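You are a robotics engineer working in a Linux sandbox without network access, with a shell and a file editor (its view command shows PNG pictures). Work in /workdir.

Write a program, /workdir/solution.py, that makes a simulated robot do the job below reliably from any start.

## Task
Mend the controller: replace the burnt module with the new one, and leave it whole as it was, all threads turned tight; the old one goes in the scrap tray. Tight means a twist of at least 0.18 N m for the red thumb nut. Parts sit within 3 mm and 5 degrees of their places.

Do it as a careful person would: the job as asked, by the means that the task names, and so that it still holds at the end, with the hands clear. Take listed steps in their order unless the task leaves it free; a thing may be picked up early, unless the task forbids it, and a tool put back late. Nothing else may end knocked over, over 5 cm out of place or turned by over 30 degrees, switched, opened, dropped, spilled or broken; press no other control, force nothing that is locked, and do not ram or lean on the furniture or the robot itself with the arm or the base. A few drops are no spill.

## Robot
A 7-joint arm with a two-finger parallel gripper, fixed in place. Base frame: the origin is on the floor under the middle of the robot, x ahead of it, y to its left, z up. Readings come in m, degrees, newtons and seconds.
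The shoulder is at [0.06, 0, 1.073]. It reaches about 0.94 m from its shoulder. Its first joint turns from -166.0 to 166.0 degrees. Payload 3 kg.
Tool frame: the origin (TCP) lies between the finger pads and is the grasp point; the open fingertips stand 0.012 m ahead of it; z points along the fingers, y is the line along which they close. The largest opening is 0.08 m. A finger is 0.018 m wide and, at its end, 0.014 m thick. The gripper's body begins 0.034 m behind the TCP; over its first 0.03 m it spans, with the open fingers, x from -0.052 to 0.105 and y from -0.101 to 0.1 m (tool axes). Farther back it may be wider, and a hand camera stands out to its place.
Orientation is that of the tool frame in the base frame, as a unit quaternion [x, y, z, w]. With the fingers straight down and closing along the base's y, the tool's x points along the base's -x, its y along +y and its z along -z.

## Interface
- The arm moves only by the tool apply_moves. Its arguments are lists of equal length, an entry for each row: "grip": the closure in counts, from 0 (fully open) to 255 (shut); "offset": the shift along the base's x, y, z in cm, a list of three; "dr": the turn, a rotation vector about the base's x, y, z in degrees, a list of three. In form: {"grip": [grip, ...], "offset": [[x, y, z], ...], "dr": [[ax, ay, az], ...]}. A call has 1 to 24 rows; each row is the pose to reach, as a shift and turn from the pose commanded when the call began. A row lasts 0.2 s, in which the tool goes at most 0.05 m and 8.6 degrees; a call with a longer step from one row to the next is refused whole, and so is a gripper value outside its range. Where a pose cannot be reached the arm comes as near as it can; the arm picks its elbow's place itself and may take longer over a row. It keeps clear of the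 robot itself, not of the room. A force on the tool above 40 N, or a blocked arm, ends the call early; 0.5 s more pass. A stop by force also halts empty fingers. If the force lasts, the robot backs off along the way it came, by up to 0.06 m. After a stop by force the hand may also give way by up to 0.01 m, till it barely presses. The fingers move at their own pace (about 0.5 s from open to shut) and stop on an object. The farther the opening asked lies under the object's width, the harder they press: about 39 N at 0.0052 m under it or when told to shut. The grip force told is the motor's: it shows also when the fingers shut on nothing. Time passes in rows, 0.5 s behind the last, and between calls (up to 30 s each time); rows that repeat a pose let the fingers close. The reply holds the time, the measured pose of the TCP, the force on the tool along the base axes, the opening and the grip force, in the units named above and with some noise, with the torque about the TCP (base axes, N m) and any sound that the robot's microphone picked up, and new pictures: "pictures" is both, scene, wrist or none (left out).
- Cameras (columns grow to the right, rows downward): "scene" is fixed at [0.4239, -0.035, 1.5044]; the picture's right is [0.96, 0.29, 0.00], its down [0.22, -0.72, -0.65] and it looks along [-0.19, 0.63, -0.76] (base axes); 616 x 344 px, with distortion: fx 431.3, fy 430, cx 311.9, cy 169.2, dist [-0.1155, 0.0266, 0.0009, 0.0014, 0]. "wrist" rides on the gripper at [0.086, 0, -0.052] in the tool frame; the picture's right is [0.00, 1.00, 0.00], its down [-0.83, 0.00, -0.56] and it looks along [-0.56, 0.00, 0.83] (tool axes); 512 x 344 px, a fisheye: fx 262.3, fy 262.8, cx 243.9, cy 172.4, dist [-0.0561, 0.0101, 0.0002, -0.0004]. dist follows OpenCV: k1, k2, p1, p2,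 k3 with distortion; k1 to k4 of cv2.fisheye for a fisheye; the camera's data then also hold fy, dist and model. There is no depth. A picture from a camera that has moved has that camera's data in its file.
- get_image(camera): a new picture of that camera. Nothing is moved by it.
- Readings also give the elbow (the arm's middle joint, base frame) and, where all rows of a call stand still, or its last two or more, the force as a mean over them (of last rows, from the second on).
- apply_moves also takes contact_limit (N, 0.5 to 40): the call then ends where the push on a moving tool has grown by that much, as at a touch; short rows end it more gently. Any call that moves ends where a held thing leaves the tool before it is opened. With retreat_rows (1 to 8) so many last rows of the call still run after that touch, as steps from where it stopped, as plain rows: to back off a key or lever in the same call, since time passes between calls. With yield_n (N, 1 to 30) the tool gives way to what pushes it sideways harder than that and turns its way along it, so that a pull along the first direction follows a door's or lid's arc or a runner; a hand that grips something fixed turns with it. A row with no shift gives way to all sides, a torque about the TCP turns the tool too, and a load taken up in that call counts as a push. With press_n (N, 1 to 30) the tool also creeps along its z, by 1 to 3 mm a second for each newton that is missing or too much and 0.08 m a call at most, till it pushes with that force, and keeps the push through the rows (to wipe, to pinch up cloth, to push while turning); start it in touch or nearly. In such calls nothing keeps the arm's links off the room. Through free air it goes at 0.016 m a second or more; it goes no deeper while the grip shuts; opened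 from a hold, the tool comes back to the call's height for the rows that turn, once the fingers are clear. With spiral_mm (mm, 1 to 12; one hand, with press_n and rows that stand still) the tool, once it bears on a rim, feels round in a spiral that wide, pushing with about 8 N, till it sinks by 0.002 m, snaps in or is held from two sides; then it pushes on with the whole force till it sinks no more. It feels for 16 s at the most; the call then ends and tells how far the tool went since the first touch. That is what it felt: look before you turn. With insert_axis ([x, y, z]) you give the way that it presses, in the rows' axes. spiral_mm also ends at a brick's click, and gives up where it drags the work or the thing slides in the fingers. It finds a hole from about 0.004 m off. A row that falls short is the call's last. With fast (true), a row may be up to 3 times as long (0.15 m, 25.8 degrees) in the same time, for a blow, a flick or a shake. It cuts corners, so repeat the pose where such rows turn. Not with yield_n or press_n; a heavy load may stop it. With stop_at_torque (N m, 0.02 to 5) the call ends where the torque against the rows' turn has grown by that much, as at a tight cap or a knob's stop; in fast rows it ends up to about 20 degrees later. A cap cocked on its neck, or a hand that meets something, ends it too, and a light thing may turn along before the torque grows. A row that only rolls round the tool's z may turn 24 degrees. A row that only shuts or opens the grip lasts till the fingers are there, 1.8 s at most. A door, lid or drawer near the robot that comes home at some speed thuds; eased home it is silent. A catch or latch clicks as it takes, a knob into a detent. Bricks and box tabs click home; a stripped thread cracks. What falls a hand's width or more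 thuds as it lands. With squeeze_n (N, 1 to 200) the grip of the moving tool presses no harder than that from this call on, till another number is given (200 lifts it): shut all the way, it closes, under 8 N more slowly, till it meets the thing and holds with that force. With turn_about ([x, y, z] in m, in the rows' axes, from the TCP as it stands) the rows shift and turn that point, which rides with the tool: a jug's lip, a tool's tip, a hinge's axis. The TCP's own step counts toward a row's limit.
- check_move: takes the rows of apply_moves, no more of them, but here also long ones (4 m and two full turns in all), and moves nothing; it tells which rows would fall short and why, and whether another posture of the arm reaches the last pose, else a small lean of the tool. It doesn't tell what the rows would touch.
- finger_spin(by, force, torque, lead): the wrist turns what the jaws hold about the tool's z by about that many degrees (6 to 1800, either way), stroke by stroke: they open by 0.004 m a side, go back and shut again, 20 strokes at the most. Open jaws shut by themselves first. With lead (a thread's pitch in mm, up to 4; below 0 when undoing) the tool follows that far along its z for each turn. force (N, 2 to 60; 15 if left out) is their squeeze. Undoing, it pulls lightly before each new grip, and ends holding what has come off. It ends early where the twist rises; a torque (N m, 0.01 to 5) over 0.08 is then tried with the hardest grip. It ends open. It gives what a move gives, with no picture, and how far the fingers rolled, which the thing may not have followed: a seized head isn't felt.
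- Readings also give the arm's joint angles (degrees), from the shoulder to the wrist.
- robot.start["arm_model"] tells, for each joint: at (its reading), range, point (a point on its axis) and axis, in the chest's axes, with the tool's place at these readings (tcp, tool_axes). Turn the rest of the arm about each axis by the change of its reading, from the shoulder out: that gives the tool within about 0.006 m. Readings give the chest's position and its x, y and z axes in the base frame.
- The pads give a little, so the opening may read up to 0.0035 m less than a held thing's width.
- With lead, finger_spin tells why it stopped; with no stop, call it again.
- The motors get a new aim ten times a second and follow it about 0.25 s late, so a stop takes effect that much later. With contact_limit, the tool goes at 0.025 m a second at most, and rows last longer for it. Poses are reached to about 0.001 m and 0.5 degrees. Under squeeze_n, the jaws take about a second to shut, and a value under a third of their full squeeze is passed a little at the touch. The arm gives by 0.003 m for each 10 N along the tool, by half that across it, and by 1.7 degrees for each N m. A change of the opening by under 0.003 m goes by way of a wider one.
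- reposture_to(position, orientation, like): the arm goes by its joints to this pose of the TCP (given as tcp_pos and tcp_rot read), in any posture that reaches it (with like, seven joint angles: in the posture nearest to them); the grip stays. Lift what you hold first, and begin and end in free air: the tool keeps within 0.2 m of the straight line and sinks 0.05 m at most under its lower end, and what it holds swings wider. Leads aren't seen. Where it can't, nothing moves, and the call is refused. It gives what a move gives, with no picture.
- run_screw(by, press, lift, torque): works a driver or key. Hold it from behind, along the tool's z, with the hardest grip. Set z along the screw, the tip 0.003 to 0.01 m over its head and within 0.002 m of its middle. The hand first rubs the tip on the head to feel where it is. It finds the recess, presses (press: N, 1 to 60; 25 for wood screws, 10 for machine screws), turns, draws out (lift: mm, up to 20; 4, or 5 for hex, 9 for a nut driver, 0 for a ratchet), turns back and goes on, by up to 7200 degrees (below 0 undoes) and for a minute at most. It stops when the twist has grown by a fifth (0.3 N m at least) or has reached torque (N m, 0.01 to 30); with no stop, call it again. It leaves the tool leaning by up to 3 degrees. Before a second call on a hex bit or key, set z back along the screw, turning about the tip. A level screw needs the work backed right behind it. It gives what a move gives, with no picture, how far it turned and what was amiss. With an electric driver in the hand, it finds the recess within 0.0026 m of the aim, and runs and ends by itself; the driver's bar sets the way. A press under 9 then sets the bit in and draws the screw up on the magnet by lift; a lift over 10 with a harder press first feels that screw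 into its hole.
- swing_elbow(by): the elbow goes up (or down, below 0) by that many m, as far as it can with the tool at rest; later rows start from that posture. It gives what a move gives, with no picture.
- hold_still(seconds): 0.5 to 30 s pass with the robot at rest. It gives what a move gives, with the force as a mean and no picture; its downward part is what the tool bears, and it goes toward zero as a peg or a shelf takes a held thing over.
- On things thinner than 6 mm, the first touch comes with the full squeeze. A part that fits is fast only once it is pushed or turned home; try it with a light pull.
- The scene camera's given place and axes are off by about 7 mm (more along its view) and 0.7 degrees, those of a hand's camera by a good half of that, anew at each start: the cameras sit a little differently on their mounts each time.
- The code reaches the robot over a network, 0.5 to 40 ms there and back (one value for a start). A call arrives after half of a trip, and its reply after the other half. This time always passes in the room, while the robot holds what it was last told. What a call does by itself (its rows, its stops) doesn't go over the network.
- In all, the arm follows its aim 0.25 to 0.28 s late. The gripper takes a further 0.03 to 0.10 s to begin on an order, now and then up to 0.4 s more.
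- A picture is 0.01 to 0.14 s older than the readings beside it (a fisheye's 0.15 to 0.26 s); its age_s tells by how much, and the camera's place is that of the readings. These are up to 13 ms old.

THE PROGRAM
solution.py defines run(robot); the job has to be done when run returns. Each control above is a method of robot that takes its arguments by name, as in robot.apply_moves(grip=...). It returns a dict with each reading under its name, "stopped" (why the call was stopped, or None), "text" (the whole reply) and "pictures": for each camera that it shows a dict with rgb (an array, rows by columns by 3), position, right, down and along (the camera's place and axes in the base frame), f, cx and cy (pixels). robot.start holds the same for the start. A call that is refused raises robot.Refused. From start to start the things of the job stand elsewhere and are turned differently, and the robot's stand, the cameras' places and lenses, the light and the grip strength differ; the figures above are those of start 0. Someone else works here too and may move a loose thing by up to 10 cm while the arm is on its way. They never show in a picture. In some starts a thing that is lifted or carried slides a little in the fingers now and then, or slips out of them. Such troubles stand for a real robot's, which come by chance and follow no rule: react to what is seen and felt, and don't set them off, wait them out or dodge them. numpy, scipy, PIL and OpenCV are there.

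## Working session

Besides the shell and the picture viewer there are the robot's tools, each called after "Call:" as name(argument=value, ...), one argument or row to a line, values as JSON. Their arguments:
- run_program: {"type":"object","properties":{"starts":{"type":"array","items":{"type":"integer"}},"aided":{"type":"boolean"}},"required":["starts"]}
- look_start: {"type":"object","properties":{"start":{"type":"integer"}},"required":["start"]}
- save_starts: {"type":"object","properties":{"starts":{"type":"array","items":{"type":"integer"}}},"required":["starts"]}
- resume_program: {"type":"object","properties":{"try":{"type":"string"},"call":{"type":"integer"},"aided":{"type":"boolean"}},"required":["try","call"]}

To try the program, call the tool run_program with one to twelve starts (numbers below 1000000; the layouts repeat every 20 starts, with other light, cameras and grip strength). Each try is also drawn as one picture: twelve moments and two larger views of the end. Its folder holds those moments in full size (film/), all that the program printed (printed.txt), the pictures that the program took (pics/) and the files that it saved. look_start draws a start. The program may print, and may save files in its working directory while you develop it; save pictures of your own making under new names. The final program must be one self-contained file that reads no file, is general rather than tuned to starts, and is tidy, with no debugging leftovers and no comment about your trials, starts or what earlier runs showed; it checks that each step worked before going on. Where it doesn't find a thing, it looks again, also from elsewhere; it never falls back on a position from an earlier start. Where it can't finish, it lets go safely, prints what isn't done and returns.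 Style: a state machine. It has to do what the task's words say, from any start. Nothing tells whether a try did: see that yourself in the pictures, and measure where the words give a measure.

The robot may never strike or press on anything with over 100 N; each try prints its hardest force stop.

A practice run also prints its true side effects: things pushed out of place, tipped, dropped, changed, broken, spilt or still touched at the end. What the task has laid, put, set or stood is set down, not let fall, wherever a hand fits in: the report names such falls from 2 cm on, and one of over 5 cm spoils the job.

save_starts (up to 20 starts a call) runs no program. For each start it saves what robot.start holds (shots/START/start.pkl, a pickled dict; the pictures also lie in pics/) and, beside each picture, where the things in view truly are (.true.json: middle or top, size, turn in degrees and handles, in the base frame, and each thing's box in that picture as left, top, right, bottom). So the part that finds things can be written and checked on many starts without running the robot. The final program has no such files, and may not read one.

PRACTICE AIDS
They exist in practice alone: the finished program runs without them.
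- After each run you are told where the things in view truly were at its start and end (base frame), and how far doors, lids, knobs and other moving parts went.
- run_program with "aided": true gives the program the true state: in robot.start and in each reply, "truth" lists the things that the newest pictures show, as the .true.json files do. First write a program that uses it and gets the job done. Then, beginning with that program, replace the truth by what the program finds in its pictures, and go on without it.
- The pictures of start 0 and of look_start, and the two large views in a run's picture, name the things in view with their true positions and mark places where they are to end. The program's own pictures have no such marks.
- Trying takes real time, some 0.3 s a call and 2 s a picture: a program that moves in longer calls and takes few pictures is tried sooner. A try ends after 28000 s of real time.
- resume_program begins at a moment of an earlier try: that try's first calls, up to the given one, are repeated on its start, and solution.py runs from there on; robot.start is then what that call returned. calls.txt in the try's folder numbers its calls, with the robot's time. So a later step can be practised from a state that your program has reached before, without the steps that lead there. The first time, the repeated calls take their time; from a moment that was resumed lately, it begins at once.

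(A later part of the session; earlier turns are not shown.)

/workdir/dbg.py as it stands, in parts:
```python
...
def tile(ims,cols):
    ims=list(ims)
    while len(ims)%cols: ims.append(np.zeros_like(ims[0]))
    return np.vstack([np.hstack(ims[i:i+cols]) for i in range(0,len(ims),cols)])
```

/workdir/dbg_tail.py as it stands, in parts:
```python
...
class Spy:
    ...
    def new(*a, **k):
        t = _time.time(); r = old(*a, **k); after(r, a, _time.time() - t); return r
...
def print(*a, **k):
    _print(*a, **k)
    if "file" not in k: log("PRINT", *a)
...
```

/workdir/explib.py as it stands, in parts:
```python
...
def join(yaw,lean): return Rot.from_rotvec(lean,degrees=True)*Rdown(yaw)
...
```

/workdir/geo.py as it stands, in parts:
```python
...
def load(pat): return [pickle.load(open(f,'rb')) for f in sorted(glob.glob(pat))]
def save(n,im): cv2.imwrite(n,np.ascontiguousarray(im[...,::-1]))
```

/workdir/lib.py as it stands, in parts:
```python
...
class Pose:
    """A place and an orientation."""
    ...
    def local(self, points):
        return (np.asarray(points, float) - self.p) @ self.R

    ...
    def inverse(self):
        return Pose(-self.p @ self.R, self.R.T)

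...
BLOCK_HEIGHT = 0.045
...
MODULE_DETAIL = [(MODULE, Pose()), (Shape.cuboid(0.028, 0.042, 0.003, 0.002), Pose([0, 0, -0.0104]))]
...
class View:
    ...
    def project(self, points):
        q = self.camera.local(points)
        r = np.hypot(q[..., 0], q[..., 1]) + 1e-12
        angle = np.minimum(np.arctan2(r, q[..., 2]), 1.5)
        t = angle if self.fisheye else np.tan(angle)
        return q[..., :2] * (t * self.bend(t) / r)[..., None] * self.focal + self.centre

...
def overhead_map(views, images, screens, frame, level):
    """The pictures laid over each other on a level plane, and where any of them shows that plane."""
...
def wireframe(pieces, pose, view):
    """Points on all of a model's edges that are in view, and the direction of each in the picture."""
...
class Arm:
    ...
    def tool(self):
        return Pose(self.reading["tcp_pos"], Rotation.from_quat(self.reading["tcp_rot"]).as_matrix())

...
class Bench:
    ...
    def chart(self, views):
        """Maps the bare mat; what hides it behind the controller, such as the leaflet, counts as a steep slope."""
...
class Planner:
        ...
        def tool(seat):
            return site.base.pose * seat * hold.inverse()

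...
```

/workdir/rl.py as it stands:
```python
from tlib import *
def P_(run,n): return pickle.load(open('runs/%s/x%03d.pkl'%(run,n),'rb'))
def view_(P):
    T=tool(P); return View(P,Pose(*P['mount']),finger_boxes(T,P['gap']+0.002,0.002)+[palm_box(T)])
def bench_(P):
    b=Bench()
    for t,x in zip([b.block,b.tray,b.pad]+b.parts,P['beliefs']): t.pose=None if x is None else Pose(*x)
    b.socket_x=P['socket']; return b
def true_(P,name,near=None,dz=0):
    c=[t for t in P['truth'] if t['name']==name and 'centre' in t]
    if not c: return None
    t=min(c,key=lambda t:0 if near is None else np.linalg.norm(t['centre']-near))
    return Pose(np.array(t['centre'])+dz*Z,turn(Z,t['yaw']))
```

```bash
cd /workdir && python st.py 010 LAY_BAR | cut -c1-260; python st.py 010 FIT_MODULE | cut -c1-260; grep -h "SPIRAL\|spiral" runs/010*/log.txt | sed 's/.*touch: //' | cut -c28-200 | sort | uniq -c
```

```text
010_start1017 t775 [23.9 0.5 34.6] stop | REL z=25.9 ERR [-0.6 -0.1 0.2]
010_start103 t780 [-25.6 0.3 33.9] stop | REL z=26. ERR [0.7 0.4 0.6]
010_start1120 t709 [-26.2 -0.3 33.6] stop | REL z=25.6 ERR [-0.4 0.1 -0.3]
010_start1221 t701 [24.3 0.3 34.9] stop | REL z=26.1 ERR [ 1.4 -0. 1.7]
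010_start204 t743 [25.3 0.3 35.2] stop | REL z=25.9 ERR [-0.6 0.4 0.1]
010_start306 t752 [25.4 0.8 34.6] stop | REL z=26.1 ERR [-0.6 -0. 0.2]
010_start407 t787 [-25.3 0.7 34.2] stop | REL z=26.2 ERR [-0.2 0.1 1.1]
010_start508 t815 [-25. -0.5 34.2] stop | REL z=25.1 ERR [ 1.2 -0.2 -1.2]
010_start609 t770 [25.5 -0.5 34.] stop | REL z=25.9 ERR [-0.2 -0.2 -0.8]
010_start712  this time: the clamp bar was not found.
010_start712  fingers did not close on the clamp bar.
010_start712  fingers did not close on the clamp bar.
010_start712  fingers did not close on the clamp bar.
010_start712  there is no room to grip the clamp bar.
010_start712  there is no room to grip the clamp bar.
010_start712  there is no room to grip the clamp bar.
010_start815 t655 [24.7 0.7 33.3] stop | REL z=25.9 ERR [-0. 0. -0.5]
010_start916 t743 [25.6 -0.2 34.2] stop | REL z=26.1 ERR [0.2 0.3 0.1]
010_start1017 t728 [-0.6 -0.2 31.4] stop | t729 [-0.5 1.2 29.6] stop | REL z=13.3 ERR [-0.9 0.1 1.2]
010_start103 t726 [-0.7 -1.4 23.1] stop | REL z=12.4 ERR [-0.3 -0.7 0.2]
010_start1120 t656 [-0.4 3.2 27.9] stop | REL z=12. ERR [-0.2 0.8 -0.5]
010_start1221 t652 [-1.1 0.3 25.8] stop | REL z=11.9 ERR [0.6 1.1 0.8]
010_start204 t639 [-259.3 20.1 -23.9] stop | REL z=-32.6 ERR [ 0.2 -0.7 0. ]
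010_start204 t689 [0.1 0.2 25.] stop | t690 [0.1 0.2 25.] stop | SPIRAL t697 [-1.7 -1.6 20.8] [-0.0018, -0.0018, -0.0039] | REL z=12.3 ERR [-0.3 -0.9 -0.2]
010_start306 t696 [-0.2 0.4 30.2] stop | t697 [-0. 0.4 30.2] stop | SPIRAL t705 [1.3 -0.3 26.7] [0.0002, -0.0015, -0.0033] | REL z=12.1 ERR [ 1. -0.1 -0.5]
010_start407 is time: something is in the hand's way.
010_start407 is time: something is in the hand's way.
010_start407 is time: something is in the hand's way.
010_start407 is time: something is in the hand's way.
010_start407 t688 [179.6 -187.4 -10.9] stop | REL z=-25.7 ERR [-0.3 18.2 7.2]
010_start407 t736 [-0.5 0.8 23.] stop | t737 [-0. 0.8 22.9] stop | SPIRAL t744 [0.8 -0.6 19.6] [-0.0001, -0.0014, -0.003] | REL z=12.5 ERR [-0.1 -1. 0.5]
010_start508 t608 [-259.3 -0.2 -24.5] stop | REL z=-33. ERR [ 0.7 0.4 -1.6]
010_start508 t659 [0.3 -20.2 30.4] stop | SPIRAL t677 [3.9 -18.1 31.4] [0.0032, 0.0017, 0.0007] | w module did not go down into its place.
010_start508 t697 [-260. -23.4 -17.5] stop | REL z=-25.4 ERR [-0.2 17.3 6.3]
010_start508 t759 [-0.7 -0.3 20.4] stop | REL z=12.1 ERR [-0.3 0.6 -1.1]
010_start609 t717 [-0.1 -0.1 21.1] stop | REL z=11.3 ERR [-0.1 1.5 -2.1]
010_start712 t623 [145. -161.2 -21.1] stop | REL z=-32.2 ERR [-1.2 -0.3 -0.2]
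010_start712 t674 [-0.2 -2.4 20.3] stop | t675 [-0.2 -2.4 20.3] stop | SPIRAL t680 [-0.8 -2.3 20.2] [-0.0005, 0.0004, 0.0] | REL z=14.5 ERR [-0.6 0.6 1.6]
010_start815 t600 [-0. -0.1 26.1] stop | t601 [0.1 0. 26.] stop | SPIRAL t608 [-1.3 1.9 21.2] [-0.0002, 0.001, -0.0028] | REL z=12.3 ERR [ 0.1 1.2 -0.7]
010_start916 t689 [-0.1 -6. 28.4] stop | SPIRAL t698 [0.5 -1.6 23.1] [0.0035, 0.0026, -0.0051] | REL z=14.8 ERR [0.3 2.2 2.2]
      2 
      3  stopped in row 4: it sank and bears again, or is held from two sides; the commanded pose is now the measu
      6  | stopped in row 4: it sank and bears again, or is held from two sides; the commanded pose is now the mea
      1 opped in row 4: it sank and bears again, or is held from two sides; the commanded pose is now the measured
      1 opped in row 4: the force on the tool passed its limit at 40 N (the readings are from after the stop); the
      5 | stopped in row 4: it sank and bears again, or is held from two sides; the commanded pose is now the meas
```

```bash
cd /workdir && for s in 508 407 916; do echo == $s; sed -n '/FIT_MODULE/,/LAY_BAR/p' runs/010_start$s/log.txt | grep  "in hand\|hold\|grasp\|PRINT\|STATE\|release\|inspect\|pic" | grep -v "^    hold" | awk '/pic/{p=$2;next}{print "p"p,$0}' | cut -c1-175 | head -22; done
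```

```text
== 508
p STATE t=561 FIT_MODULE new module
p60   inspect True new module at [ -93.6 -196.5  -33.1] yaw -154.0 tilt 0.0 ERR [-0.5  0.2 -1.6] dyaw 0.0 true tilt 0
p60   grasp new module Site None 1.2s
p63   grasp new module Rest (array([ -93.6, -196.5,  -24.6]), 'yaw -64 lean 0 open 0.045 room 8.4') 0.2s
p65     in hand 0.53 shift [ 0.   0.7 -0.8] pitch -1.0 new module at [ -93.9 -195.9  -32.3] yaw -154.3 tilt 1.0 ERR [-0.9  0.8 -0.8] dyaw -0.3 true tilt 0
p66     in hand 0.54 shift [ 0.3 -0.   0. ] pitch 0.0 new module at [ -94.2 -196.7   -8.1] yaw -154.3 tilt 1.0 ERR [-1.2 -0.  -0.6] dyaw -0.3 true tilt 0
p67     in hand 0.51 shift [-0.  -1.2 -0.3] pitch 0.0 new module at [-261.    -0.3   -2.4] yaw -0.6 tilt 1.0 ERR [0.6 0.3 0. ] dyaw 0.4 true tilt 0
p68     in hand 0.54 shift [-0.  -1.2 -0.5] pitch 0.0 new module at [-260.5   -0.7  -25.5] yaw -0.1 tilt 1.1 ERR [ 0.1 -0.1 -0. ] dyaw -0.1 true tilt 0
p68   release new module at [-259.8   -0.2  -33. ] yaw -0.1 tilt 0.1 ERR [ 0.7  0.4 -1.6] dyaw -0.1 true tilt 0
p68 STATE t=611 FIND_THING new module
p71   inspect True new module at [-261.5    0.8  -32.9] yaw -0.1 tilt 0.0 ERR [ 0.   0.4 -1.4] dyaw -0.2 true tilt 0
p71 STATE t=619 FIT_MODULE new module
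p74   inspect True new module at [-261.3    0.8  -33.3] yaw -0.6 tilt 0.0 ERR [-0.1  0.5 -1.8] dyaw -0.8 true tilt 0
p74   grasp new module Site (array([-261.3,    0.8,  -24.8]), 'yaw -1 lean 0 open 0.035 room 8.2') 0.1s
p76     in hand 0.52 shift [ 0.2  0.2 -1.7] pitch 0.5 new module at [-261.9    0.5  -31.5] yaw -0.7 tilt 0.6 ERR [-0.6 -0.7 -0. ] dyaw -0.9 true tilt 0
p77     in hand 0.58 shift [0.5 0.5 0. ] pitch 1.0 new module at [-261.9   -0.2   -8.6] yaw -0.7 tilt 1.5 ERR [-0.7 -0.4 -0.1] dyaw -0.9 true tilt 0
p78     in hand 0.59 shift [-0.2  0.5  0.2] pitch 0.5 new module at [-1.5  0.7 48.3] yaw 0.1 tilt 0.9 ERR [-0.3  0.  -0.2] dyaw -0.1 true tilt 0
p79     in hand 0.43 shift [-2.5  0.7  1.2] pitch 0.0 new module at [-0.7  2.6 22.9] yaw 0.2 tilt 0.4 ERR [-0.6  1.9 -1.6] dyaw -0.6 true tilt 0
p80     in hand 0.46 shift [-5.8  0.5 -0.5] pitch 12.0 new module at [-1.5  6.  24.7] yaw 0.2 tilt 12.4 ERR [-1.1  8.8 -0.8] dyaw -0.6 true tilt 0
p81     in hand 0.45 shift [-12.6   0.    2.6] pitch 14.0 new module at [-1.2 12.7 23.6] yaw 0.1 tilt 14.7 ERR [-1.1 21.6  0.2] dyaw -0.7 true tilt 12
p82     in hand 0.48 shift [0.2 0.  2.4] pitch 9.5 new module at [-1.1  3.3 25.6] yaw -0.1 tilt 12.7 ERR [-1.  22.7  2.2] dyaw -0.8 true tilt 23
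p82 PRINT Could not fit the new module this time: the new module did not go down into its place.
== 407
p STATE t=550 FIT_MODULE new module
p58   inspect True new module at [-185.8  -30.2  -21. ] yaw -77.3 tilt 0.0 ERR [ 0.7 -0.8  0.1] dyaw 0.4 true tilt 0
p58   grasp new module Site (array([-185.8,  -30.2,  -12.5]), 'yaw -77 lean 0 open 0.035 room 8.0') 0.1s
p60     in hand 0.57 shift [ 0.2 -0.5 -0.8] pitch 0.5 new module at [-186.   -30.6  -20.3] yaw -77.3 tilt 0.5 ERR [-0.1 -0.5  0.8] dyaw -0.6 true tilt 0
p61     in hand 0.58 shift [ 0.3 -0.2 -0. ] pitch 0.5 new module at [-186.2  -30.7    3.6] yaw -77.3 tilt 1.0 ERR [0.3 0.1 0.7] dyaw -0.6 true tilt 0
p62     in hand 0.58 shift [ 0.3 -0.   0.2] pitch 0.5 new module at [-0.6 -1.  47.3] yaw -0.2 tilt 0.9 ERR [ 0.1 -0.2  0.4] dyaw -0.5 true tilt 0
p63     in hand 0.44 shift [-1.8  0.3  1.3] pitch 0.0 new module at [ 0.3  0.6 22.8] yaw 0.1 tilt 0.5 ERR [ 0.2  2.1 -0.2] dyaw 0.0 true tilt 0
p64     in hand 0.45 shift [-12.5  -0.   -1.2] pitch 25.5 new module at [ 0.1 11.9 25.2] yaw -0.0 tilt 25.9 ERR [ 1.  15.3  0.1] dyaw 0.0 true tilt 0
p68     in hand 0.46 shift [-0.5  0.5  0. ] pitch -1.5 new module at [ 181.3 -160.4   -0.2] yaw 0.2 tilt 2.4 ERR [-0.1 14.6  7. ] dyaw 0.2 true tilt 22
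p68 PRINT Could not fit the new module this time: something is in the hand's way.
p68 STATE t=612 FIT_MODULE new module
p72     in hand 0.48 shift [-0.5  0.5 -0. ] pitch -1.5 new module at [ 179.  -159.7    0.1] yaw -0.4 tilt 2.4 ERR [-0.2 14.5  6.1] dyaw -0.4 true tilt 22
p72 PRINT Could not fit the new module this time: something is in the hand's way.
p72 STATE t=629 FIT_MODULE new module
p76     in hand 0.50 shift [-6.3 -0.   6.3] pitch -0.5 new module at [ 181.5 -151.8   -4.4] yaw -0.2 tilt 3.3 ERR [ 0.1 20.1  5.7] dyaw -0.1 true tilt 23
p77     in hand 0.51 shift [-0.   0.2 -0. ] pitch -1.0 new module at [ 181.5 -159.2   -1. ] yaw -0.1 tilt 2.4 ERR [ 0.1 20.1  6.1] dyaw -0.0 true tilt 23
p77 PRINT Could not fit the new module this time: something is in the hand's way.
p77 STATE t=648 FIT_MODULE new module
p81     in hand 0.52 shift [-2.7 -0.   1. ] pitch 0.0 new module at [ 180.2 -156.6   -0.9] yaw -0.0 tilt 3.7 ERR [ 0.3 22.4  6.1] dyaw 0.0 true tilt 22
p82     in hand 0.52 shift [0. 0. 0.] pitch 0.0 new module at [ 180.2 -159.6   -0.9] yaw -0.1 tilt 3.3 ERR [ 0.3 23.4  6.1] dyaw -0.0 true tilt 23
p82 PRINT Could not fit the new module this time: something is in the hand's way.
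p82 STATE t=667 FIT_MODULE new module
== 916
p STATE t=627 FIT_MODULE new module
p77   inspect False new module
p83   inspect True new module at [195.3  66.1 -32.7] yaw 32.1 tilt 0.0 ERR [-0.3 -0.2 -0.4] dyaw 0.3 true tilt 0
p83   grasp new module Site (array([195.7,  65.5, -23.2]), 'yaw 32 lean 7 open 0.035 room 5.4') 0.1s
p85     in hand 0.49 shift [ 0.3  0.5 -0.5] pitch 0.5 new module at [194.8  65.4 -32.2] yaw 32.2 tilt 0.5 ERR [-0.2 -0.2  0.1] dyaw 0.4 true tilt 0
p86     in hand 0.52 shift [-0.2 -0.3  0.2] pitch 0.0 new module at [195.1  66.   -8.6] yaw 32.2 tilt 0.5 ERR [-0.6 -0.3 -0.3] dyaw 0.4 true tilt 0
p87     in hand 0.54 shift [-0.3  0.3  0.8] pitch 0.0 new module at [-1.  -0.4 45.9] yaw 0.3 tilt 0.7 ERR [-0.6 -0.  -0.8] dyaw 0.5 true tilt 1
p88     in hand 0.41 shift [-3.9  0.5  0.4] pitch 6.0 new module at [-1.1  3.6 22.6] yaw 0.1 tilt 6.7 ERR [-1.   4.1 -0.1] dyaw 0.5 true tilt 1
p89     in hand 0.34 shift [ 0.2 -0.5  0. ] pitch 0.0 new module at [-0.8 -0.3 22.7] yaw -0.1 tilt 0.7 ERR [-0.   3.7  0.1] dyaw 0.3 true tilt 6
p90     in hand 0.35 shift [ 2.  -0.5 -0.8] pitch 0.0 new module at [-0.6 -2.8 20.6] yaw 0.2 tilt 0.5 ERR [-0.8  1.8  0.9] dyaw -0.3 true tilt 6
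p90   release new module at [ 0.5  1.8 14.8] yaw 0.0 tilt 0.9 ERR [0.3 2.2 2.2] dyaw 0.6 true tilt 0
p90 STATE t=701 FIND_THING new module
p93   inspect True new module at [-0.6  0.2 12.1] yaw 0.3 tilt 0.0 ERR [-0.  -0.3 -0.6] dyaw 0.6 true tilt 0
p93 STATE t=711 LAY_BAR clamp bar
```

```bash
cd /workdir && cat >> rl.py <<'E'
def wdraw(v,pieces,pose,half=90,scale=2.2,centre=None,col=(0,255,255)):
    x,y=np.round(v.project(pose.p if centre is None else centre)).astype(int)
    M=np.array([[scale,0,(half-x)*scale],[0,scale,(half-y)*scale]],float)
    im=cv2.warpAffine(v.rgb,M,(int(2*half*scale),int(2*half*scale)),flags=cv2.INTER_CUBIC)
    im=(255*(np.clip(im,0,255)/255.)**0.7).astype(np.uint8)
    if pieces:
        for p in v.project(wireframe(pieces,pose,v)[0]): cv2.circle(im,tuple(np.round(p*scale+M[:,2]).astype(int)),1,col,-1)
    return im
E
cat > u5.py <<'E'
from rl import *
ims=[]
for run,ns in (('010_start508',(77,78,79,80)),('010_start407',(61,62,63,64)),('010_start916',(86,87,88,89))):
    P0=P_(run,ns[1]); b=bench_(P0); hold=tool(P0).inverse()*b.new.pose
    for n in ns:
        P=P_(run,n); v=view_(P); ims.append(wdraw(v,MODULE_DETAIL,tool(P)*hold,80,2))
save('v/a.png',tile(ims,4))
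E
python u5.py
```

```text
(no output)
```

View /workdir/v/a.png

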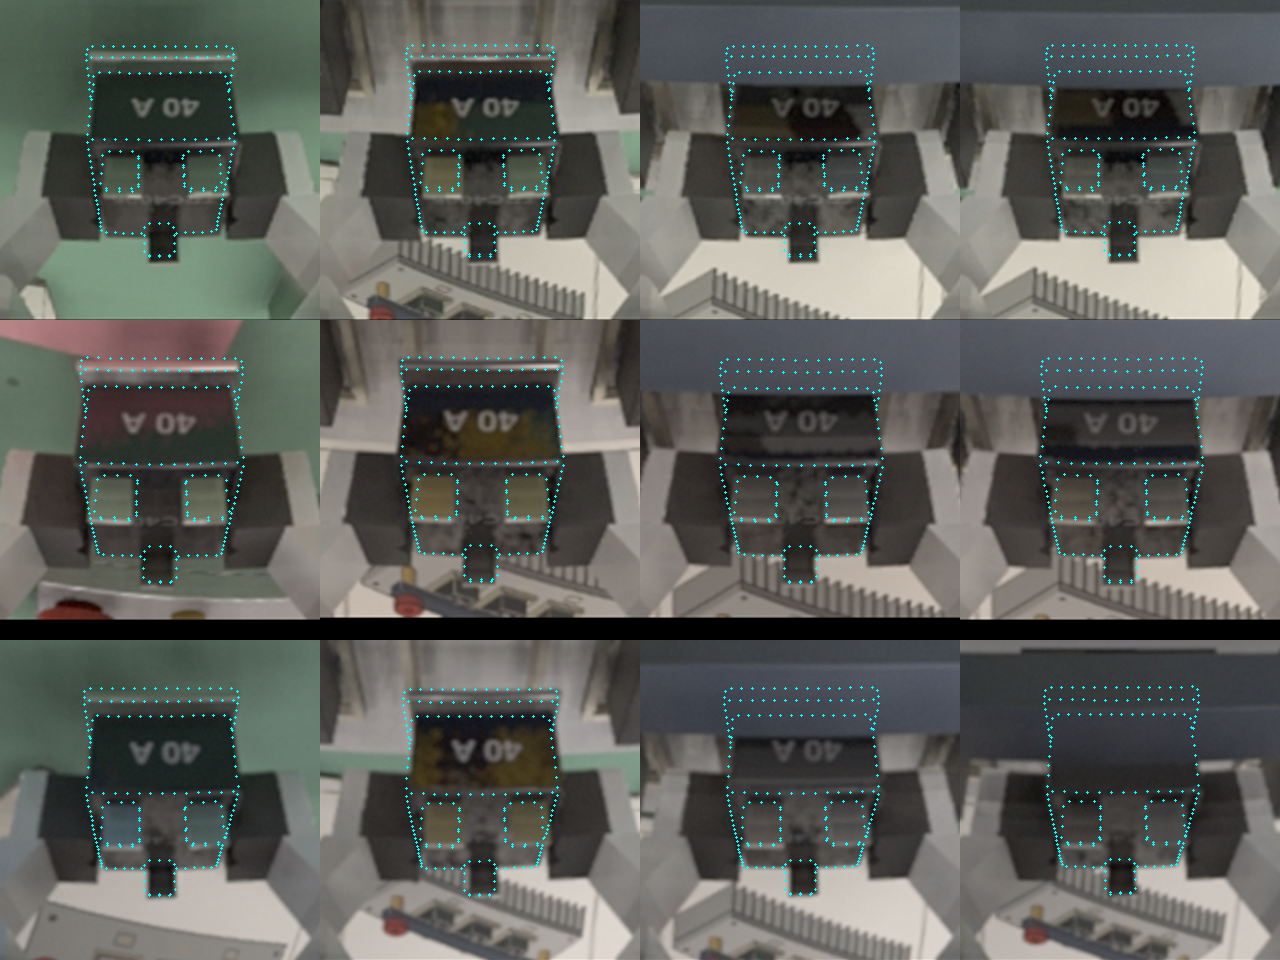

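```bash
cd /workdir && cat > ev.py <<'E'
import sys,glob,pickle,re
from rl import *
# true motion of things relative to the tool (held) or bench between pictures
for d in sorted(glob.glob('runs/%s*'%sys.argv[1])):
    last={}; out=[]
    for f in sorted(glob.glob(d+'/x*.pkl')):
        P=pickle.load(open(f,'rb')); T=tool(P); n=int(f[-7:-4])
        tr=[t for t in P['truth'] or [] if 'centre' in t and t['name'] in('new module','burnt module','scrap tray','pink foam pad','heater controller block','clamp bar','red thumb nut')]
        for t in tr:
            c=np.array(t['centre']); k=t['name']; loc=T.local(c)
            held=P['gap']<0.0365 and abs(loc[1])<0.003 and abs(loc[2])<0.025 and abs(loc[0])<0.04
            if k=='red thumb nut' and not held: continue
            if k in last:
                c0,loc0,held0,n0,tilt0=last[k]
                if held and held0 and n-n0<=4 and np.linalg.norm(loc-loc0)>0.0022: out.append('p%d %s slid %s'%(n,k,(loc-loc0)*1e3))
                if not held and not held0 and np.linalg.norm(c-c0)>0.006 and k!='red thumb nut': out.append('p%d-%d %s moved %s'%(n0,n,k,(c-c0)*1e3))
            last[k]=(c,loc,held,n,t.get('tilt'))
    print(d[5:],'; '.join(out)[:600])
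E
python ev.py 010; sed -n '/STATE t=6[0-9][0-9] FIT_MODULE/,/STATE t=7[0-9][0-9] SURVEY/p' runs/010_start712/log.txt | tail -62 | grep -v "pic\|refit" | cut -c1-200
```

```text
010_start1017 p95 new module slid [0.62 0.48 2.17]
010_start103 p75 clamp bar slid [-0.79 -0.89 23.9 ]
010_start1120 p12-13 new module moved [25. 59.  0.]; p13-14 new module moved [ 5. 13.  0.]; p58 clamp bar slid [ 0.33  0.16 24.4 ]; p110-111 new module moved [ 8. 13.  0.]; p110-111 clamp bar moved [ 7. 13.  0.]; p110-111 heater controller block moved [ 8. 13.  0.]; p121-122 new module moved [ 1. -1. 14.]; p121-122 clamp bar moved [ 1.  0. 13.]; p121-122 heater controller block moved [ 3. -3. 14.]; p122-123 new module moved [ 12.  -6. -14.]; p122-123 clamp bar moved [ 13.  -7. -13.]; p122-123 heater controller block moved [ 11.  -4. -14.]; p140-141 new module moved [-1.  1. 12.]; p140-141 clamp bar moved [ 
010_start1221 
010_start204 p27-28 clamp bar moved [ 2. -7.  0.]; p27-28 burnt module moved [ 2. -7.  0.]; p27-28 heater controller block moved [ 2. -7.  0.]; p81 clamp bar slid [ 0.1   1.47 -7.08]
010_start306 p65 clamp bar slid [ 0.72 -0.19 23.3 ]; p79 clamp bar slid [ 0.7   0.62 -7.2 ]
010_start407 p50 clamp bar slid [ 0.31  0.34 23.4 ]; p75 new module slid [-0.91  0.56  2.64]; p86 new module slid [ 0.65 -0.19  3.69]; p101 clamp bar slid [-0.67 -0.86 -7.3 ]
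010_start508 p52 clamp bar slid [ 0.07 -0.97 23.7 ]; p80 clamp bar slid [-2.4   0.03  1.4 ]; p81 clamp bar slid [-4.49  0.01 -8.22]; p82 clamp bar slid [ 0.45  0.01 -5.96]
010_start609 p69 clamp bar slid [ 0.41  0.55 24.8 ]
010_start712 p51 clamp bar slid [-0.04 -0.3  24.13]; p79 clamp bar slid [-3.37  1.41  5.81]; p81 clamp bar slid [  4.16   0.27 -11.61]
010_start815 p50 clamp bar slid [ 0.48  0.35 23.5 ]; p64 clamp bar slid [-0.45 -0.14 -5.3 ]
010_start916 p29-30 new module moved [73. 20.  0.]; p69 clamp bar slid [-0.18 -0.02 23.4 ]; p89 clamp bar slid [-3.85 -0.38 -3.06]; p90 clamp bar slid [-1.23  0.14 -2.38]
    recognise 0.16 clamp bar at [  6.1 -71.8 -26.8] yaw 61.9 tilt 0.0 ERR [  7.9 -36.7 -35.9] dyaw 62.9 true tilt 90 (3 views, 1.0s)
    recognise 0.20 clamp bar at [-59.6  92.7 -38.3] yaw 86.1 tilt 0.0 ERR [-57.8 127.8 -47.4] dyaw 87.1 true tilt 90 (3 views, 0.8s)
      apply t=721 [  1.  -29.2 116.5] yaw 0.0 lean 0.3 F [-0.4, 0.1, -0.9] gap 34.2/0 q7 -10  
      apply t=724 [ -1.4 -30.9 116.5] yaw -80.1 lean 0.1 F [-0.6, -0.9, 0.2] gap 34.2/0 q7 64  
    recognise 0.55 clamp bar at [ -1.9 -37.5  12. ] yaw -1.1 tilt 0.0 ERR [ 0.4 -2.4  2.8] dyaw 0.1 true tilt 90 (2 views, 0.7s)
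  inspect False clamp bar
      apply t=728 [  0.3 -31.2 117.1] yaw -0.0 lean 0.1 F [-0.7, -1.2, -0.3] gap 34.2/0 q7 -11  
      apply t=731 [  0.3 -31.3 116.7] yaw 79.8 lean 0.1 F [0.7, -0.1, 0.4] gap 34.2/0 q7 -84  
    recognise 0.54 clamp bar at [ -1.9 -37.2  11.5] yaw -0.9 tilt 0.0 ERR [-0.  -2.   2.4] dyaw 0.1 true tilt 90 (2 views, 1.0s)
  inspect False clamp bar
      apply t=733 [-62.1 -63.3  89.9] yaw 80.0 lean 0.3 F [0.0, 0.1, -0.4] gap 34.2/0 q7 -78  
      apply t=736 [-60.9 -63.   90.1] yaw -0.1 lean 0.2 F [0.3, 0.2, 0.4] gap 34.2/0 q7 -5  
    recognise 0.30 clamp bar at [-63.8 -62.9 -13.8] yaw 66.6 tilt 0.0 ERR [-61.5 -27.6 -23. ] dyaw 67.5 true tilt 90 (2 views, 1.1s)
  inspect False clamp bar
      apply t=740 [-245.6   -7.   174.7] yaw -59.9 lean 4.1 F [-0.4, -0.1, 0.4] gap 34.2/0 q7 64  
      apply t=742 [-88.   11.4 174.4] yaw -70.1 lean 4.2 F [0.2, -0.2, 1.1] gap 34.2/0 q7 60  
      apply t=745 [   0.1 -173.4  174.3] yaw -0.0 lean 4.3 F [-0.3, 0.4, 0.4] gap 34.2/0 q7 -19  
      apply t=748 [ 89.5  13.5 174. ] yaw 70.0 lean 4.4 F [0.6, 0.1, 0.4] gap 34.2/0 q7 -84  
      apply t=750 [231.6 -52.6 174.3] yaw 59.9 lean 4.1 F [-0.1, 0.2, -0.3] gap 34.2/0 q7 -88  
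    recognise 0.81 clamp bar at [ -2.4 -30.3   8.4] yaw -1.0 tilt 0.8 ERR [-0.1  4.9 -0.8] dyaw 0.0 true tilt 90 (8 views, 2.6s)
    recognise 0.15 clamp bar at [-11.5 -63.2 -31.4] yaw 73.0 tilt 0.0 ERR [ -9.2 -27.9 -40.6] dyaw 74.0 true tilt 90 (8 views, 2.3s)
    recognise 0.11 clamp bar at [ -19.2 -239.7  -33.8] yaw 98.0 tilt 0.0 ERR [ -16.9 -204.4  -43. ] dyaw 99.0 true tilt 90 (8 views, 2.8s)
    recognise 0.05 clamp bar at [ -41.4 -243.5  -39.1] yaw 87.8 tilt 0.0 ERR [ -39.1 -208.2  -48.3] dyaw 88.8 true tilt 90 (8 views, 2.4s)
    recognise 0.20 clamp bar at [-123.   -42.9  -29.2] yaw 87.8 tilt 5.6 ERR [-120.7   -7.6  -38.4] dyaw 88.8 true tilt 90 (8 views, 2.4s)
    recognise 0.07 clamp bar at [ -50.9 -242.4  -37.8] yaw 81.4 tilt 0.0 ERR [ -48.6 -207.1  -47.1] dyaw 82.4 true tilt 90 (8 views, 2.4s)
      apply t=772 [ -2.  -30.3 117.4] yaw 80.1 lean 0.3 F [-0.5, 1.2, 0.2] gap 34.2/0 q7 -86  
      apply t=775 [ -2.2 -29.7 118.2] yaw -0.1 lean 0.3 F [-0.3, 0.0, 0.9] gap 34.2/0 q7 -12  
    recognise 0.53 clamp bar at [ -1.8 -37.3  11.6] yaw -0.9 tilt 0.0 ERR [ 0.  -2.2  2.3] dyaw 0.2 true tilt 90 (2 views, 0.7s)
  inspect False clamp bar
      apply t=778 [-123.1  -43.1   81.3] yaw -0.1 lean 0.3 F [0.4, 0.2, 0.1] gap 34.2/0 q7 -1  
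      apply t=781 [-121.8  -41.6   80.2] yaw -80.1 lean 0.2 F [-0.2, 0.6, 0.1] gap 34.2/0 q7 71  
    recognise 0.11 clamp bar at [-124.2  -51.4  -24.9] yaw 87.4 tilt 8.1 ERR [-121.4  -16.4  -34.2] dyaw 88.5 true tilt 90 (2 views, 0.6s)
  inspect False clamp bar
      apply t=784 [-13.1 -62.8  79.3] yaw -80.0 lean 0.2 F [0.2, 0.2, 0.6] gap 34.2/0 q7 61  
      apply t=787 [-12.7 -62.   79. ] yaw -0.0 lean 0.1 F [-0.5, 0.6, 0.0] gap 34.2/0 q7 -12  
    recognise 0.20 clamp bar at [-31.8 -68.4 -19.1] yaw 62.6 tilt 9.8 ERR [-29.8 -32.9 -28.4] dyaw 63.7 true tilt 90 (2 views, 0.6s)
  inspect False clamp bar
PRINT Could not lay the clamp bar on its studs this time: the clamp bar was not found.
STATE t=787 SURVEY_BENCH None
```

```bash
cd /workdir && grep -v "pic\|refit\|recognise\|in hand" runs/010_start204/log.txt | awk '/UNSCREW_NUT/{c++} c>=2' | sed '/PARK_BAR/q' | cut -c1-170 | grep -v "^      apply.*limit': 10" | head -50; grep -v "pic\|refit\|recognise\|in hand" runs/010_start204/log.txt | awk '/START_NUT/{c++} c==2' | cut -c1-200 | head -24
```

```text
STATE t=269 UNSCREW_NUT thumb nut
      apply t=271 [ 85.1 -15.6 130.9] yaw 80.1 lean 0.2 F [-0.2, 0.3, 1.0] gap 33.5/0 q7 -112  
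      apply t=274 [ 85.2 -14.9 130.6] yaw 0.1 lean 0.3 F [0.7, -0.2, 1.5] gap 33.5/0 q7 -35  
  inspect True thumb nut at [98.5 -0.  40.6] yaw 4.4 tilt 0.0 ERR [0.1 0.  0.3] dyaw 4.7 true tilt 0
      apply t=276 [93.3 -2.9 90.1] yaw 0.2 lean 2.2 F [1.0, -0.3, -0.7] gap 33.5/0 q7 -35  
      apply t=277 [93.4 -3.  90.1] yaw 0.2 lean 2.2 F [0.2, 0.0, -0.7] gap 39.7/0 q7 -35  
      apply t=279 [97.2  0.6 65. ] yaw 0.2 lean 2.1 F [-0.1, 1.2, 0.3] gap 39.7/0 q7 -36 {'contact_limit': 6} 
      apply t=283 [98.6  0.8 45.7] yaw 0.2 lean 2.7 F [0.4, 1.2, -1.1] gap 39.7/0 q7 -36 {'contact_limit': 6} 
      finge t=351 [99.2 -5.5 49.4] yaw 160.9 lean 2.0 F [-0.7, -0.1, -0.4] gap 39.7/0 q7 -193 {'by': -1800, 'lead': -1.0, 'force': 20} fingers rolled: -880.0 | strokes: 6
      finge t=413 [99.4 -7.6 51.8] yaw 151.9 lean 1.7 F [-0.6, 0.7, 0.4] gap 39.2/0 q7 -185 {'by': -1800, 'lead': -1.0, 'force': 20} fingers rolled: -710.0 | strokes: 5
      finge t=472 [ 99.4 -13.4  58.8] yaw 152.8 lean 1.6 F [-0.2, 0.3, -0.2] gap 24.5/21 q7 -186 {'by': -1800, 'lead': -1.0, 'force': 20} fingers rolled: -720.0 | strokes
      apply t=474 [ 99.7 -13.2  82.6] yaw 152.8 lean 1.6 F [-0.9, 0.3, 0.0] gap 24.3/41 q7 -186 {'contact_limit': 12} 
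    hold [-0.1  0.   5.4] thumb nut at [ 99.6 -13.2  77.2] yaw 4.4 tilt 0.9 ERR [ 0.2 -0.2  0.9] dyaw -133.3 true tilt 3
STATE t=474 PARK_NUT thumb nut
      apply t=479 [ 99.  -35.9  66.3] yaw 13.8 lean 1.1 F [0.4, -0.2, 0.7] gap 24.3/40 q7 -51  
      apply t=480 [ 98.8 -35.5  45.8] yaw 13.8 lean 1.2 F [-0.3, 1.1, -0.4] gap 24.3/41 q7 -51  
    hold [-0.1  0.   5.4] thumb nut at [ 98.8 -35.5  40.4] yaw -134.6 tilt 0.2 ERR [-0.4  0.5  1.1] dyaw -133.2 true tilt 3
PRINT Could not put a thumb nut aside this time: the controller is no longer where it was.
STATE t=480 FIND_THING controller
      apply t=484 [ -0.6   0.  131.5] yaw -0.2 lean 0.2 F [0.2, 1.1, 0.2] gap 24.3/41 q7 -30  
      apply t=487 [  0.6   0.8 130. ] yaw 79.8 lean 0.1 F [0.1, -0.8, -0.4] gap 24.3/41 q7 -105  
  inspect True controller at [0. 0. 0.] yaw 0.0 tilt 0.1 ERR [-0.2  0.  -1. ] dyaw -0.2 true tilt 0
STATE t=487 PARK_NUT thumb nut
      apply t=491 [ 98.5 -34.3  45.2] yaw 13.7 lean 1.6 F [-0.2, -0.3, -0.4] gap 24.3/40 q7 -47  
    hold [-0.1  0.   5.4] thumb nut at [ 98.5 -34.3  39.8] yaw -134.6 tilt 0.3 ERR [0.3 0.4 1.8] dyaw -132.8 true tilt 3
      apply t=493 [ 98.2 -34.   21.9] yaw 13.3 lean 1.6 F [0.5, 0.4, -0.4] gap 24.3/41 q7 -47 {'contact_limit': 8} 
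    hold [-0.1  0.   5.4] thumb nut at [ 98.2 -34.   16.5] yaw -135.0 tilt 0.3 ERR [-0.3  0.7  1.5] dyaw -132.8 true tilt 3
      apply t=495 [ 99.6 -35.2  18.6] yaw 13.2 lean 1.6 F [0.3, -0.1, 0.2] gap 24.3/40 q7 -47 {'contact_limit': 3.5} stopped in row 5: the force on the tool changed by as
      apply t=496 [ 98.9 -34.5  18.4] yaw 13.2 lean 1.6 F [-0.2, -0.2, 0.1] gap 33.0/0 q7 -47  
  release thumb nut at [ 99.6 -35.2  13.2] yaw -135.1 tilt 0.3 ERR [-0.2  0.8  2.2] dyaw -132.8 true tilt 0
      apply t=498 [ 99.1 -34.   40.3] yaw 13.2 lean 1.6 F [0.1, -0.3, -0.3] gap 33.0/0 q7 -47  
      apply t=499 [ 97.8 -34.1  60.2] yaw 13.2 lean 1.6 F [-0.1, -0.2, 1.1] gap 33.0/0 q7 -47  
STATE t=499 FIND_THING thumb nut
      apply t=500 [ 97.8 -36.3 102.4] yaw 0.1 lean 0.1 F [-0.1, 0.2, -0.1] gap 33.0/0 q7 -36  
      apply t=503 [ 98.8 -35.2 103. ] yaw 80.3 lean 0.1 F [0.5, 0.3, 0.2] gap 33.0/0 q7 -111  
  inspect True thumb nut at [ 99.8 -35.   11.4] yaw -132.3 tilt 0.0 ERR [-0.6  0.2  0.5] dyaw -130.2 true tilt 0
STATE t=503 PARK_BAR clamp bar
STATE t=966 START_NUT thumb nut
      apply t=968 [100.2 -35.5 102.8] yaw 80.0 lean 0.1 F [0.5, 0.0, -0.5] gap 44.7/0 q7 -108  
      apply t=971 [ 99.7 -35.2 101.8] yaw 0.1 lean 0.3 F [-0.2, 0.3, 0.5] gap 44.7/0 q7 -32  
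  inspect True thumb nut at [ 99.8 -35.1  11.6] yaw -131.8 tilt 0.0 ERR [-0.9  0.   0.7] dyaw -129.7 true tilt 0
  grasp thumb nut Site (array([ 99.8, -35.1,  16.6]), 'yaw 18 lean 0 open 0.035 room 4.6') 0.1s
      apply t=973 [ 99.2 -36.2  61.6] yaw 17.9 lean 0.2 F [-0.4, 0.6, 0.3] gap 44.7/0 q7 -48  
      apply t=974 [ 99.2 -36.2  61.6] yaw 17.8 lean 0.2 F [-0.1, 0.0, -0.2] gap 35.5/0 q7 -48  
      apply t=976 [100.  -35.4  36.7] yaw 17.8 lean 0.2 F [-0.4, 0.2, -0.7] gap 35.5/0 q7 -49 {'contact_limit': 6} 
      apply t=978 [100.  -34.5  17.2] yaw 17.8 lean 0.2 F [0.8, -0.4, 0.7] gap 35.5/0 q7 -49 {'contact_limit': 6} 
      apply t=979 [100.  -34.5  17.3] yaw 17.8 lean 0.2 F [0.4, -0.3, 0.2] gap 35.5/0 q7 -49 {'contact_limit': 10} 
      apply t=980 [100.  -34.5  17.2] yaw 17.8 lean 0.2 F [0.6, 0.6, -0.9] gap 24.2/42 q7 -49  
      apply t=982 [ 99.1 -35.3  40.7] yaw 17.8 lean 0.2 F [0.1, -0.2, 0.1] gap 24.2/42 q7 -48 {'contact_limit': 12} 
    hold [0.6 0.  5.5] thumb nut at [ 99.3 -35.8  35.1] yaw -131.8 tilt 0.0 ERR [-0.3 -0.6  0.2] dyaw -130.7 true tilt 0
      apply t=985 [97.7  1.3 85.9] yaw -0.4 lean 0.3 F [0.3, -1.0, 0.1] gap 24.2/42 q7 -32  
    hold [0.6 0.  5.5] thumb nut at [97.7  0.8 80.3] yaw -149.9 tilt 0.3 ERR [ 0.   0.1 -0.5] dyaw -129.9 true tilt 0
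      apply t=988 [ 169.8 -152.9  174.2] yaw -0.1 lean 4.1 F [0.1, 0.2, 0.0] gap 24.2/42 q7 -41  
      apply t=990 [ -0.6 -53.3 175.6] yaw -0.1 lean 4.1 F [0.3, 0.3, 0.1] gap 24.2/42 q7 -24  
      apply t=993 [-169.1 -153.1  175.2] yaw -0.1 lean 4.1 F [-0.4, 0.5, -0.1] gap 24.2/41 q7 -18  
      apply t=998 [-260.    19.7    1.4] yaw 149.8 lean 0.2 F [0.6, -0.8, -0.4] gap 24.2/42 q7 -135  
      apply t=999 [-259.9   19.4    1.1] yaw 149.7 lean 0.3 F [-0.4, -1.2, 0.0] gap 24.2/42 q7 -135  
    hold [0.6 0.  5.5] thumb nut at [-259.6   19.9   -4.5] yaw 0.2 tilt 0.3 ERR [-0.   0.2  0.1] dyaw -130.7 true tilt 0
      apply t=1001 [-259.7   20.3  -10.2] yaw 150.2 lean 0.7 F [-0.4, 1.1, 1.1] gap 24.2/42 q7 -136 {'contact_limit': 8} stopped in row 6: the force on the tool changed by as much as was asked; the co
      apply t=1002 [-260.1   19.6  -10.5] yaw 150.5 lean 1.6 F [-0.2, 0.4, 0.7] gap 24.2/42 q7 -136 {'contact_limit': 8} stopped in row 3: the force on the tool changed by as much as was asked; the co
      apply t=1004 [-260.3   19.4    8.7] yaw 149.8 lean 0.5 F [-0.6, -0.3, 0.1] gap 24.2/42 q7 -136  
```

```bash
cd /workdir && grep -v "pic\|refit\|recognise" runs/010_start103/log.txt | grep -B14 -A14 "no room" | cut -c1-170
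```

```text
      apply t=274 [ -0.5 -52.1 176.5] yaw 0.3 lean 4.2 F [0.4, 0.5, 0.5] gap 24.4/43 q7 8  
      apply t=277 [-171.3 -153.7  175.5] yaw 0.3 lean 4.2 F [0.1, -1.0, -0.1] gap 24.4/43 q7 26  
      apply t=280 [ -39.9 -169.     0.4] yaw 0.0 lean 0.2 F [0.0, -0.2, 0.2] gap 24.4/43 q7 28  
    in hand 0.59 shift [-0.3  0.5  1.5] pitch 1.0 thumb nut at [ -39.7 -159.6    1.4] yaw 114.8 tilt 24.0 ERR [0.1 8.3 8.4] dyaw -60.0 true tilt 1
    hold [-9.7  0.  -1. ] thumb nut at [ -39.9 -159.3    1.4] yaw 114.7 tilt 23.0 ERR [-0.1  8.6  8.4] dyaw -60.1 true tilt 1
      apply t=282 [ -40.2 -169.1    1.4] yaw -0.0 lean 0.3 F [0.1, -0.7, -0.2] gap 24.4/43 q7 27  
    in hand 0.58 shift [-1.8 -0.3  1.5] pitch 0.5 thumb nut at [ -39.7 -158.     0.9] yaw 114.9 tilt 24.5 ERR [0.1 9.8 6.9] dyaw -59.9 true tilt 1
    hold [-11.4   0.    0.5] thumb nut at [ -40.2 -157.7    0.9] yaw 114.7 tilt 23.5 ERR [-0.4 10.1  6.9] dyaw -60.1 true tilt 1
      apply t=284 [ -40.  -171.3    1.4] yaw 0.0 lean 2.9 F [-0.3, 0.8, -0.8] gap 24.4/43 q7 31  
    in hand 0.54 shift [0.2 1.5 2.7] pitch 0.5 thumb nut at [ -41.  -160.2   -1.3] yaw 114.5 tilt 22.1 ERR [-1.2  9.1  4.7] dyaw -60.3 true tilt 3
    hold [-11.2   0.    3.3] thumb nut at [ -40.  -160.    -1.3] yaw 114.4 tilt 21.1 ERR [-0.2  9.4  4.7] dyaw -60.4 true tilt 3
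      apply t=286 [ -40.2 -171.7  -22.4] yaw 0.1 lean 7.3 F [-0.2, 0.2, 0.5] gap 24.4/42 q7 40 {'contact_limit': 8} 
    in hand 0.55 shift [-2.5 -1.2 -5.8] pitch -2.5 thumb nut at [ -40.  -158.6  -18.2] yaw 113.7 tilt 15.2 ERR [ 0.5 10.3 11.6] dyaw -61.2 true tilt 8
    hold [-13.7   0.   -2.5] thumb nut at [ -40.3 -158.4  -18.2] yaw 113.6 tilt 14.2 ERR [ 0.3 10.6 11.7] dyaw -61.3 true tilt 8
PRINT Could not put a thumb nut aside this time: there is no room to set the thumb nut down.
STATE t=286 PARK_NUT thumb nut
      apply t=292 [ 169.2 -152.5  175. ] yaw 0.4 lean 4.2 F [-0.2, -0.3, 0.2] gap 24.4/43 q7 -14  
      apply t=292 [ 168.9 -152.3  175. ] yaw 0.4 lean 4.2 F [-0.1, -0.6, -0.3] gap 24.4/43 q7 -14  
      apply t=295 [  0.6 -55.3 174.9] yaw 0.4 lean 4.2 F [1.0, 0.2, 0.4] gap 24.4/43 q7 7  
      apply t=297 [-171.1 -153.8  175.2] yaw 0.4 lean 4.2 F [0.0, 0.3, 0.1] gap 24.4/43 q7 26  
      apply t=301 [ -43.3 -173.9   -1.8] yaw 0.4 lean 0.2 F [0.2, 1.0, 0.1] gap 24.4/43 q7 24  
    in hand 0.59 shift [ 2.5 -0.5  0.2] pitch 0.0 thumb nut at [ -42.6 -162.9    0.4] yaw 115.0 tilt 22.5 ERR [ 0.8 10.   9.4] dyaw -59.9 true tilt 1
    hold [-11.2   0.   -2.2] thumb nut at [ -43.3 -162.6    0.4] yaw 114.8 tilt 21.5 ERR [ 0.  10.2  9.4] dyaw -60.0 true tilt 1
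      apply t=303 [ -42.3 -170.9   -1.9] yaw 0.2 lean 0.3 F [0.5, 0.5, 0.4] gap 24.4/43 q7 24  
    in hand 0.60 shift [ 0.5 -0.   0.3] pitch 0.0 thumb nut at [ -41.6 -160.4    0.1] yaw 114.8 tilt 22.6 ERR [0.4 9.6 9.1] dyaw -60.0 true tilt 1
    hold [-11.2   0.   -2.2] thumb nut at [ -42.3 -159.7    0.3] yaw 114.7 tilt 21.6 ERR [-0.4 10.4  9.3] dyaw -60.1 true tilt 1
      apply t=305 [ -40.2 -170.9  -25.3] yaw 0.2 lean 0.3 F [1.2, 0.0, -0.3] gap 24.4/43 q7 26 {'contact_limit': 8} 
    in hand 0.51 shift [11.1  0.5  8.5] pitch -21.5 thumb nut at [ -39.9 -171.   -31.5] yaw 113.1 tilt 1.2 ERR [0.6 0.  1.3] dyaw -61.7 true tilt 1
    hold [-0.1  0.   6.2] thumb nut at [ -40.2 -170.8  -31.5] yaw 113.1 tilt 0.2 ERR [0.3 0.3 1.3] dyaw -61.7 true tilt 1
```

```bash
cd /workdir && ls runs/010_start204/film/ | head -20; grep -n "pic" runs/010_start204/log.txt | awk -F: '$1>0' | tail -1; awk '/START_NUT/{c++} c==2' runs/010_start204/log.txt | grep pic | head -12 | tr '\n' ' '
```

```text
00_0s.png
01_13s.png
02_45s.png
03_63s.png
04_214s.png
05_274s.png
06_498s.png
07_590s.png
08_697s.png
09_861s.png
10_1025s.png
11_1170s.png
681:      pic 143
      pic 106       pic 107       pic 108       pic 109       pic 110       pic 111       pic 112       pic 113       pic 114       pic 115 
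```

View /workdir/runs/010_start204/film.png

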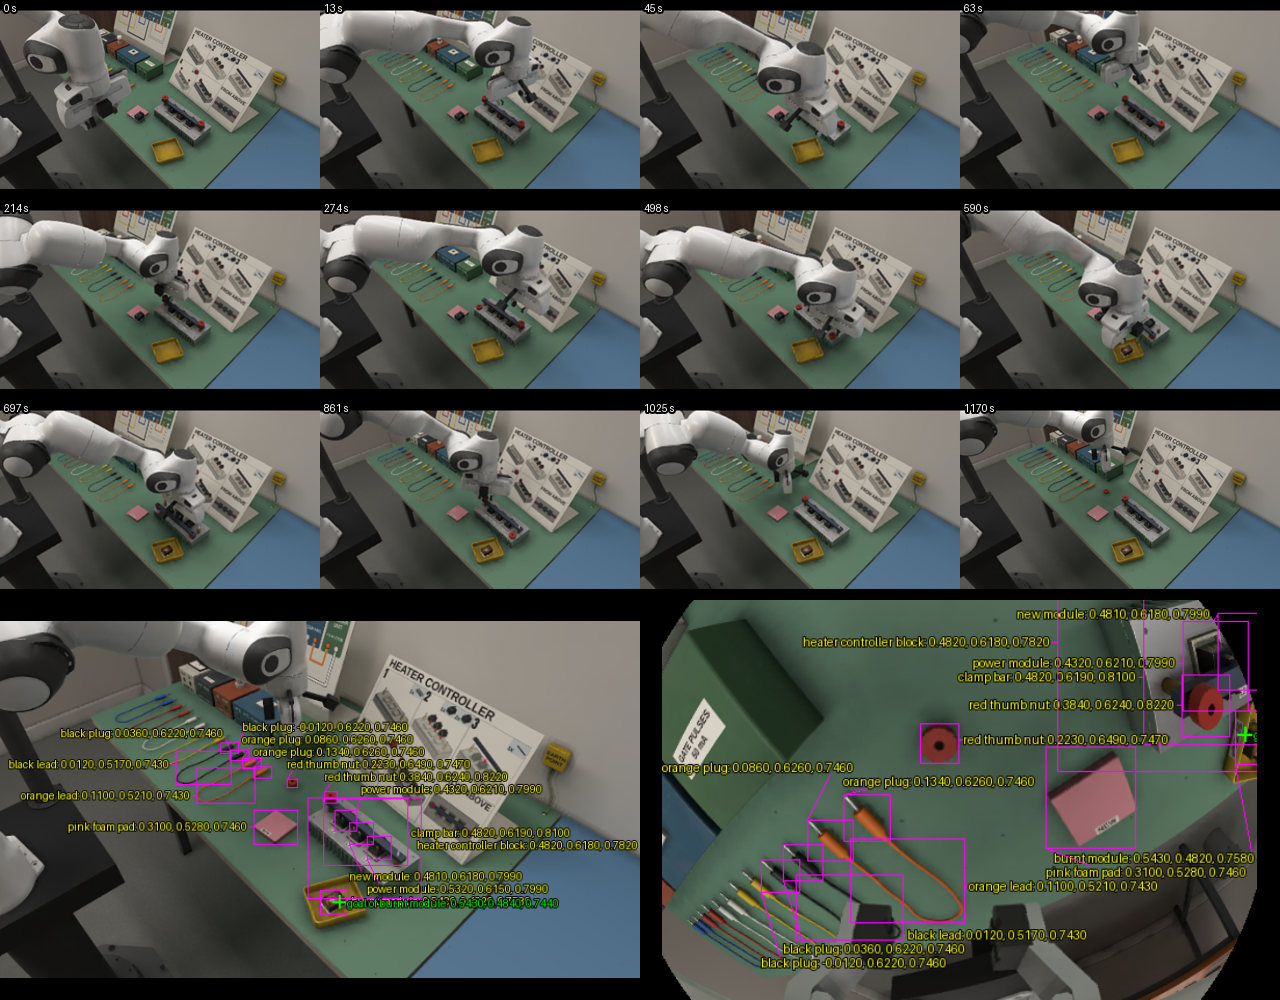

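```bash
cd /workdir && cat > u6.py <<'E'
from rl import *
ims=[]
for run in ('010_start204','010_start508','010_start1017'):
    Ps=[P_(run,n) for n in (1,2,3,4,5,8,9,10)]; b=bench_(P_(run,14)); m=Pose(*P_(run,14)['mount'])
    vs=[view_(P) for P in Ps]
    for v in vs: v.camera=v.nominal*m
    b.chart(vs)
    v=vs[-1]; im=v.rgb.copy(); 
    im2=im.copy(); im2[~v.mat]*=0.25
    rgb=np.dstack([overhead_map(vs,[w.rgb[...,k] for w in vs],[],b.frame,-BLOCK_HEIGHT)[0] for k in range(3)])
    o=rgb.copy(); o[...,0]+=b.clutter*1500; o[...,2]+=(b.bare>0.028)*100
    o=cv2.resize(np.clip(o,0,255).transpose(1,0,2)[::-1],(452,344))
    ims.append(np.hstack([im,im2,o]).astype(np.uint8))
save('v/a.png',np.vstack(ims))
E
python u6.py
```

```text
(no output)
```

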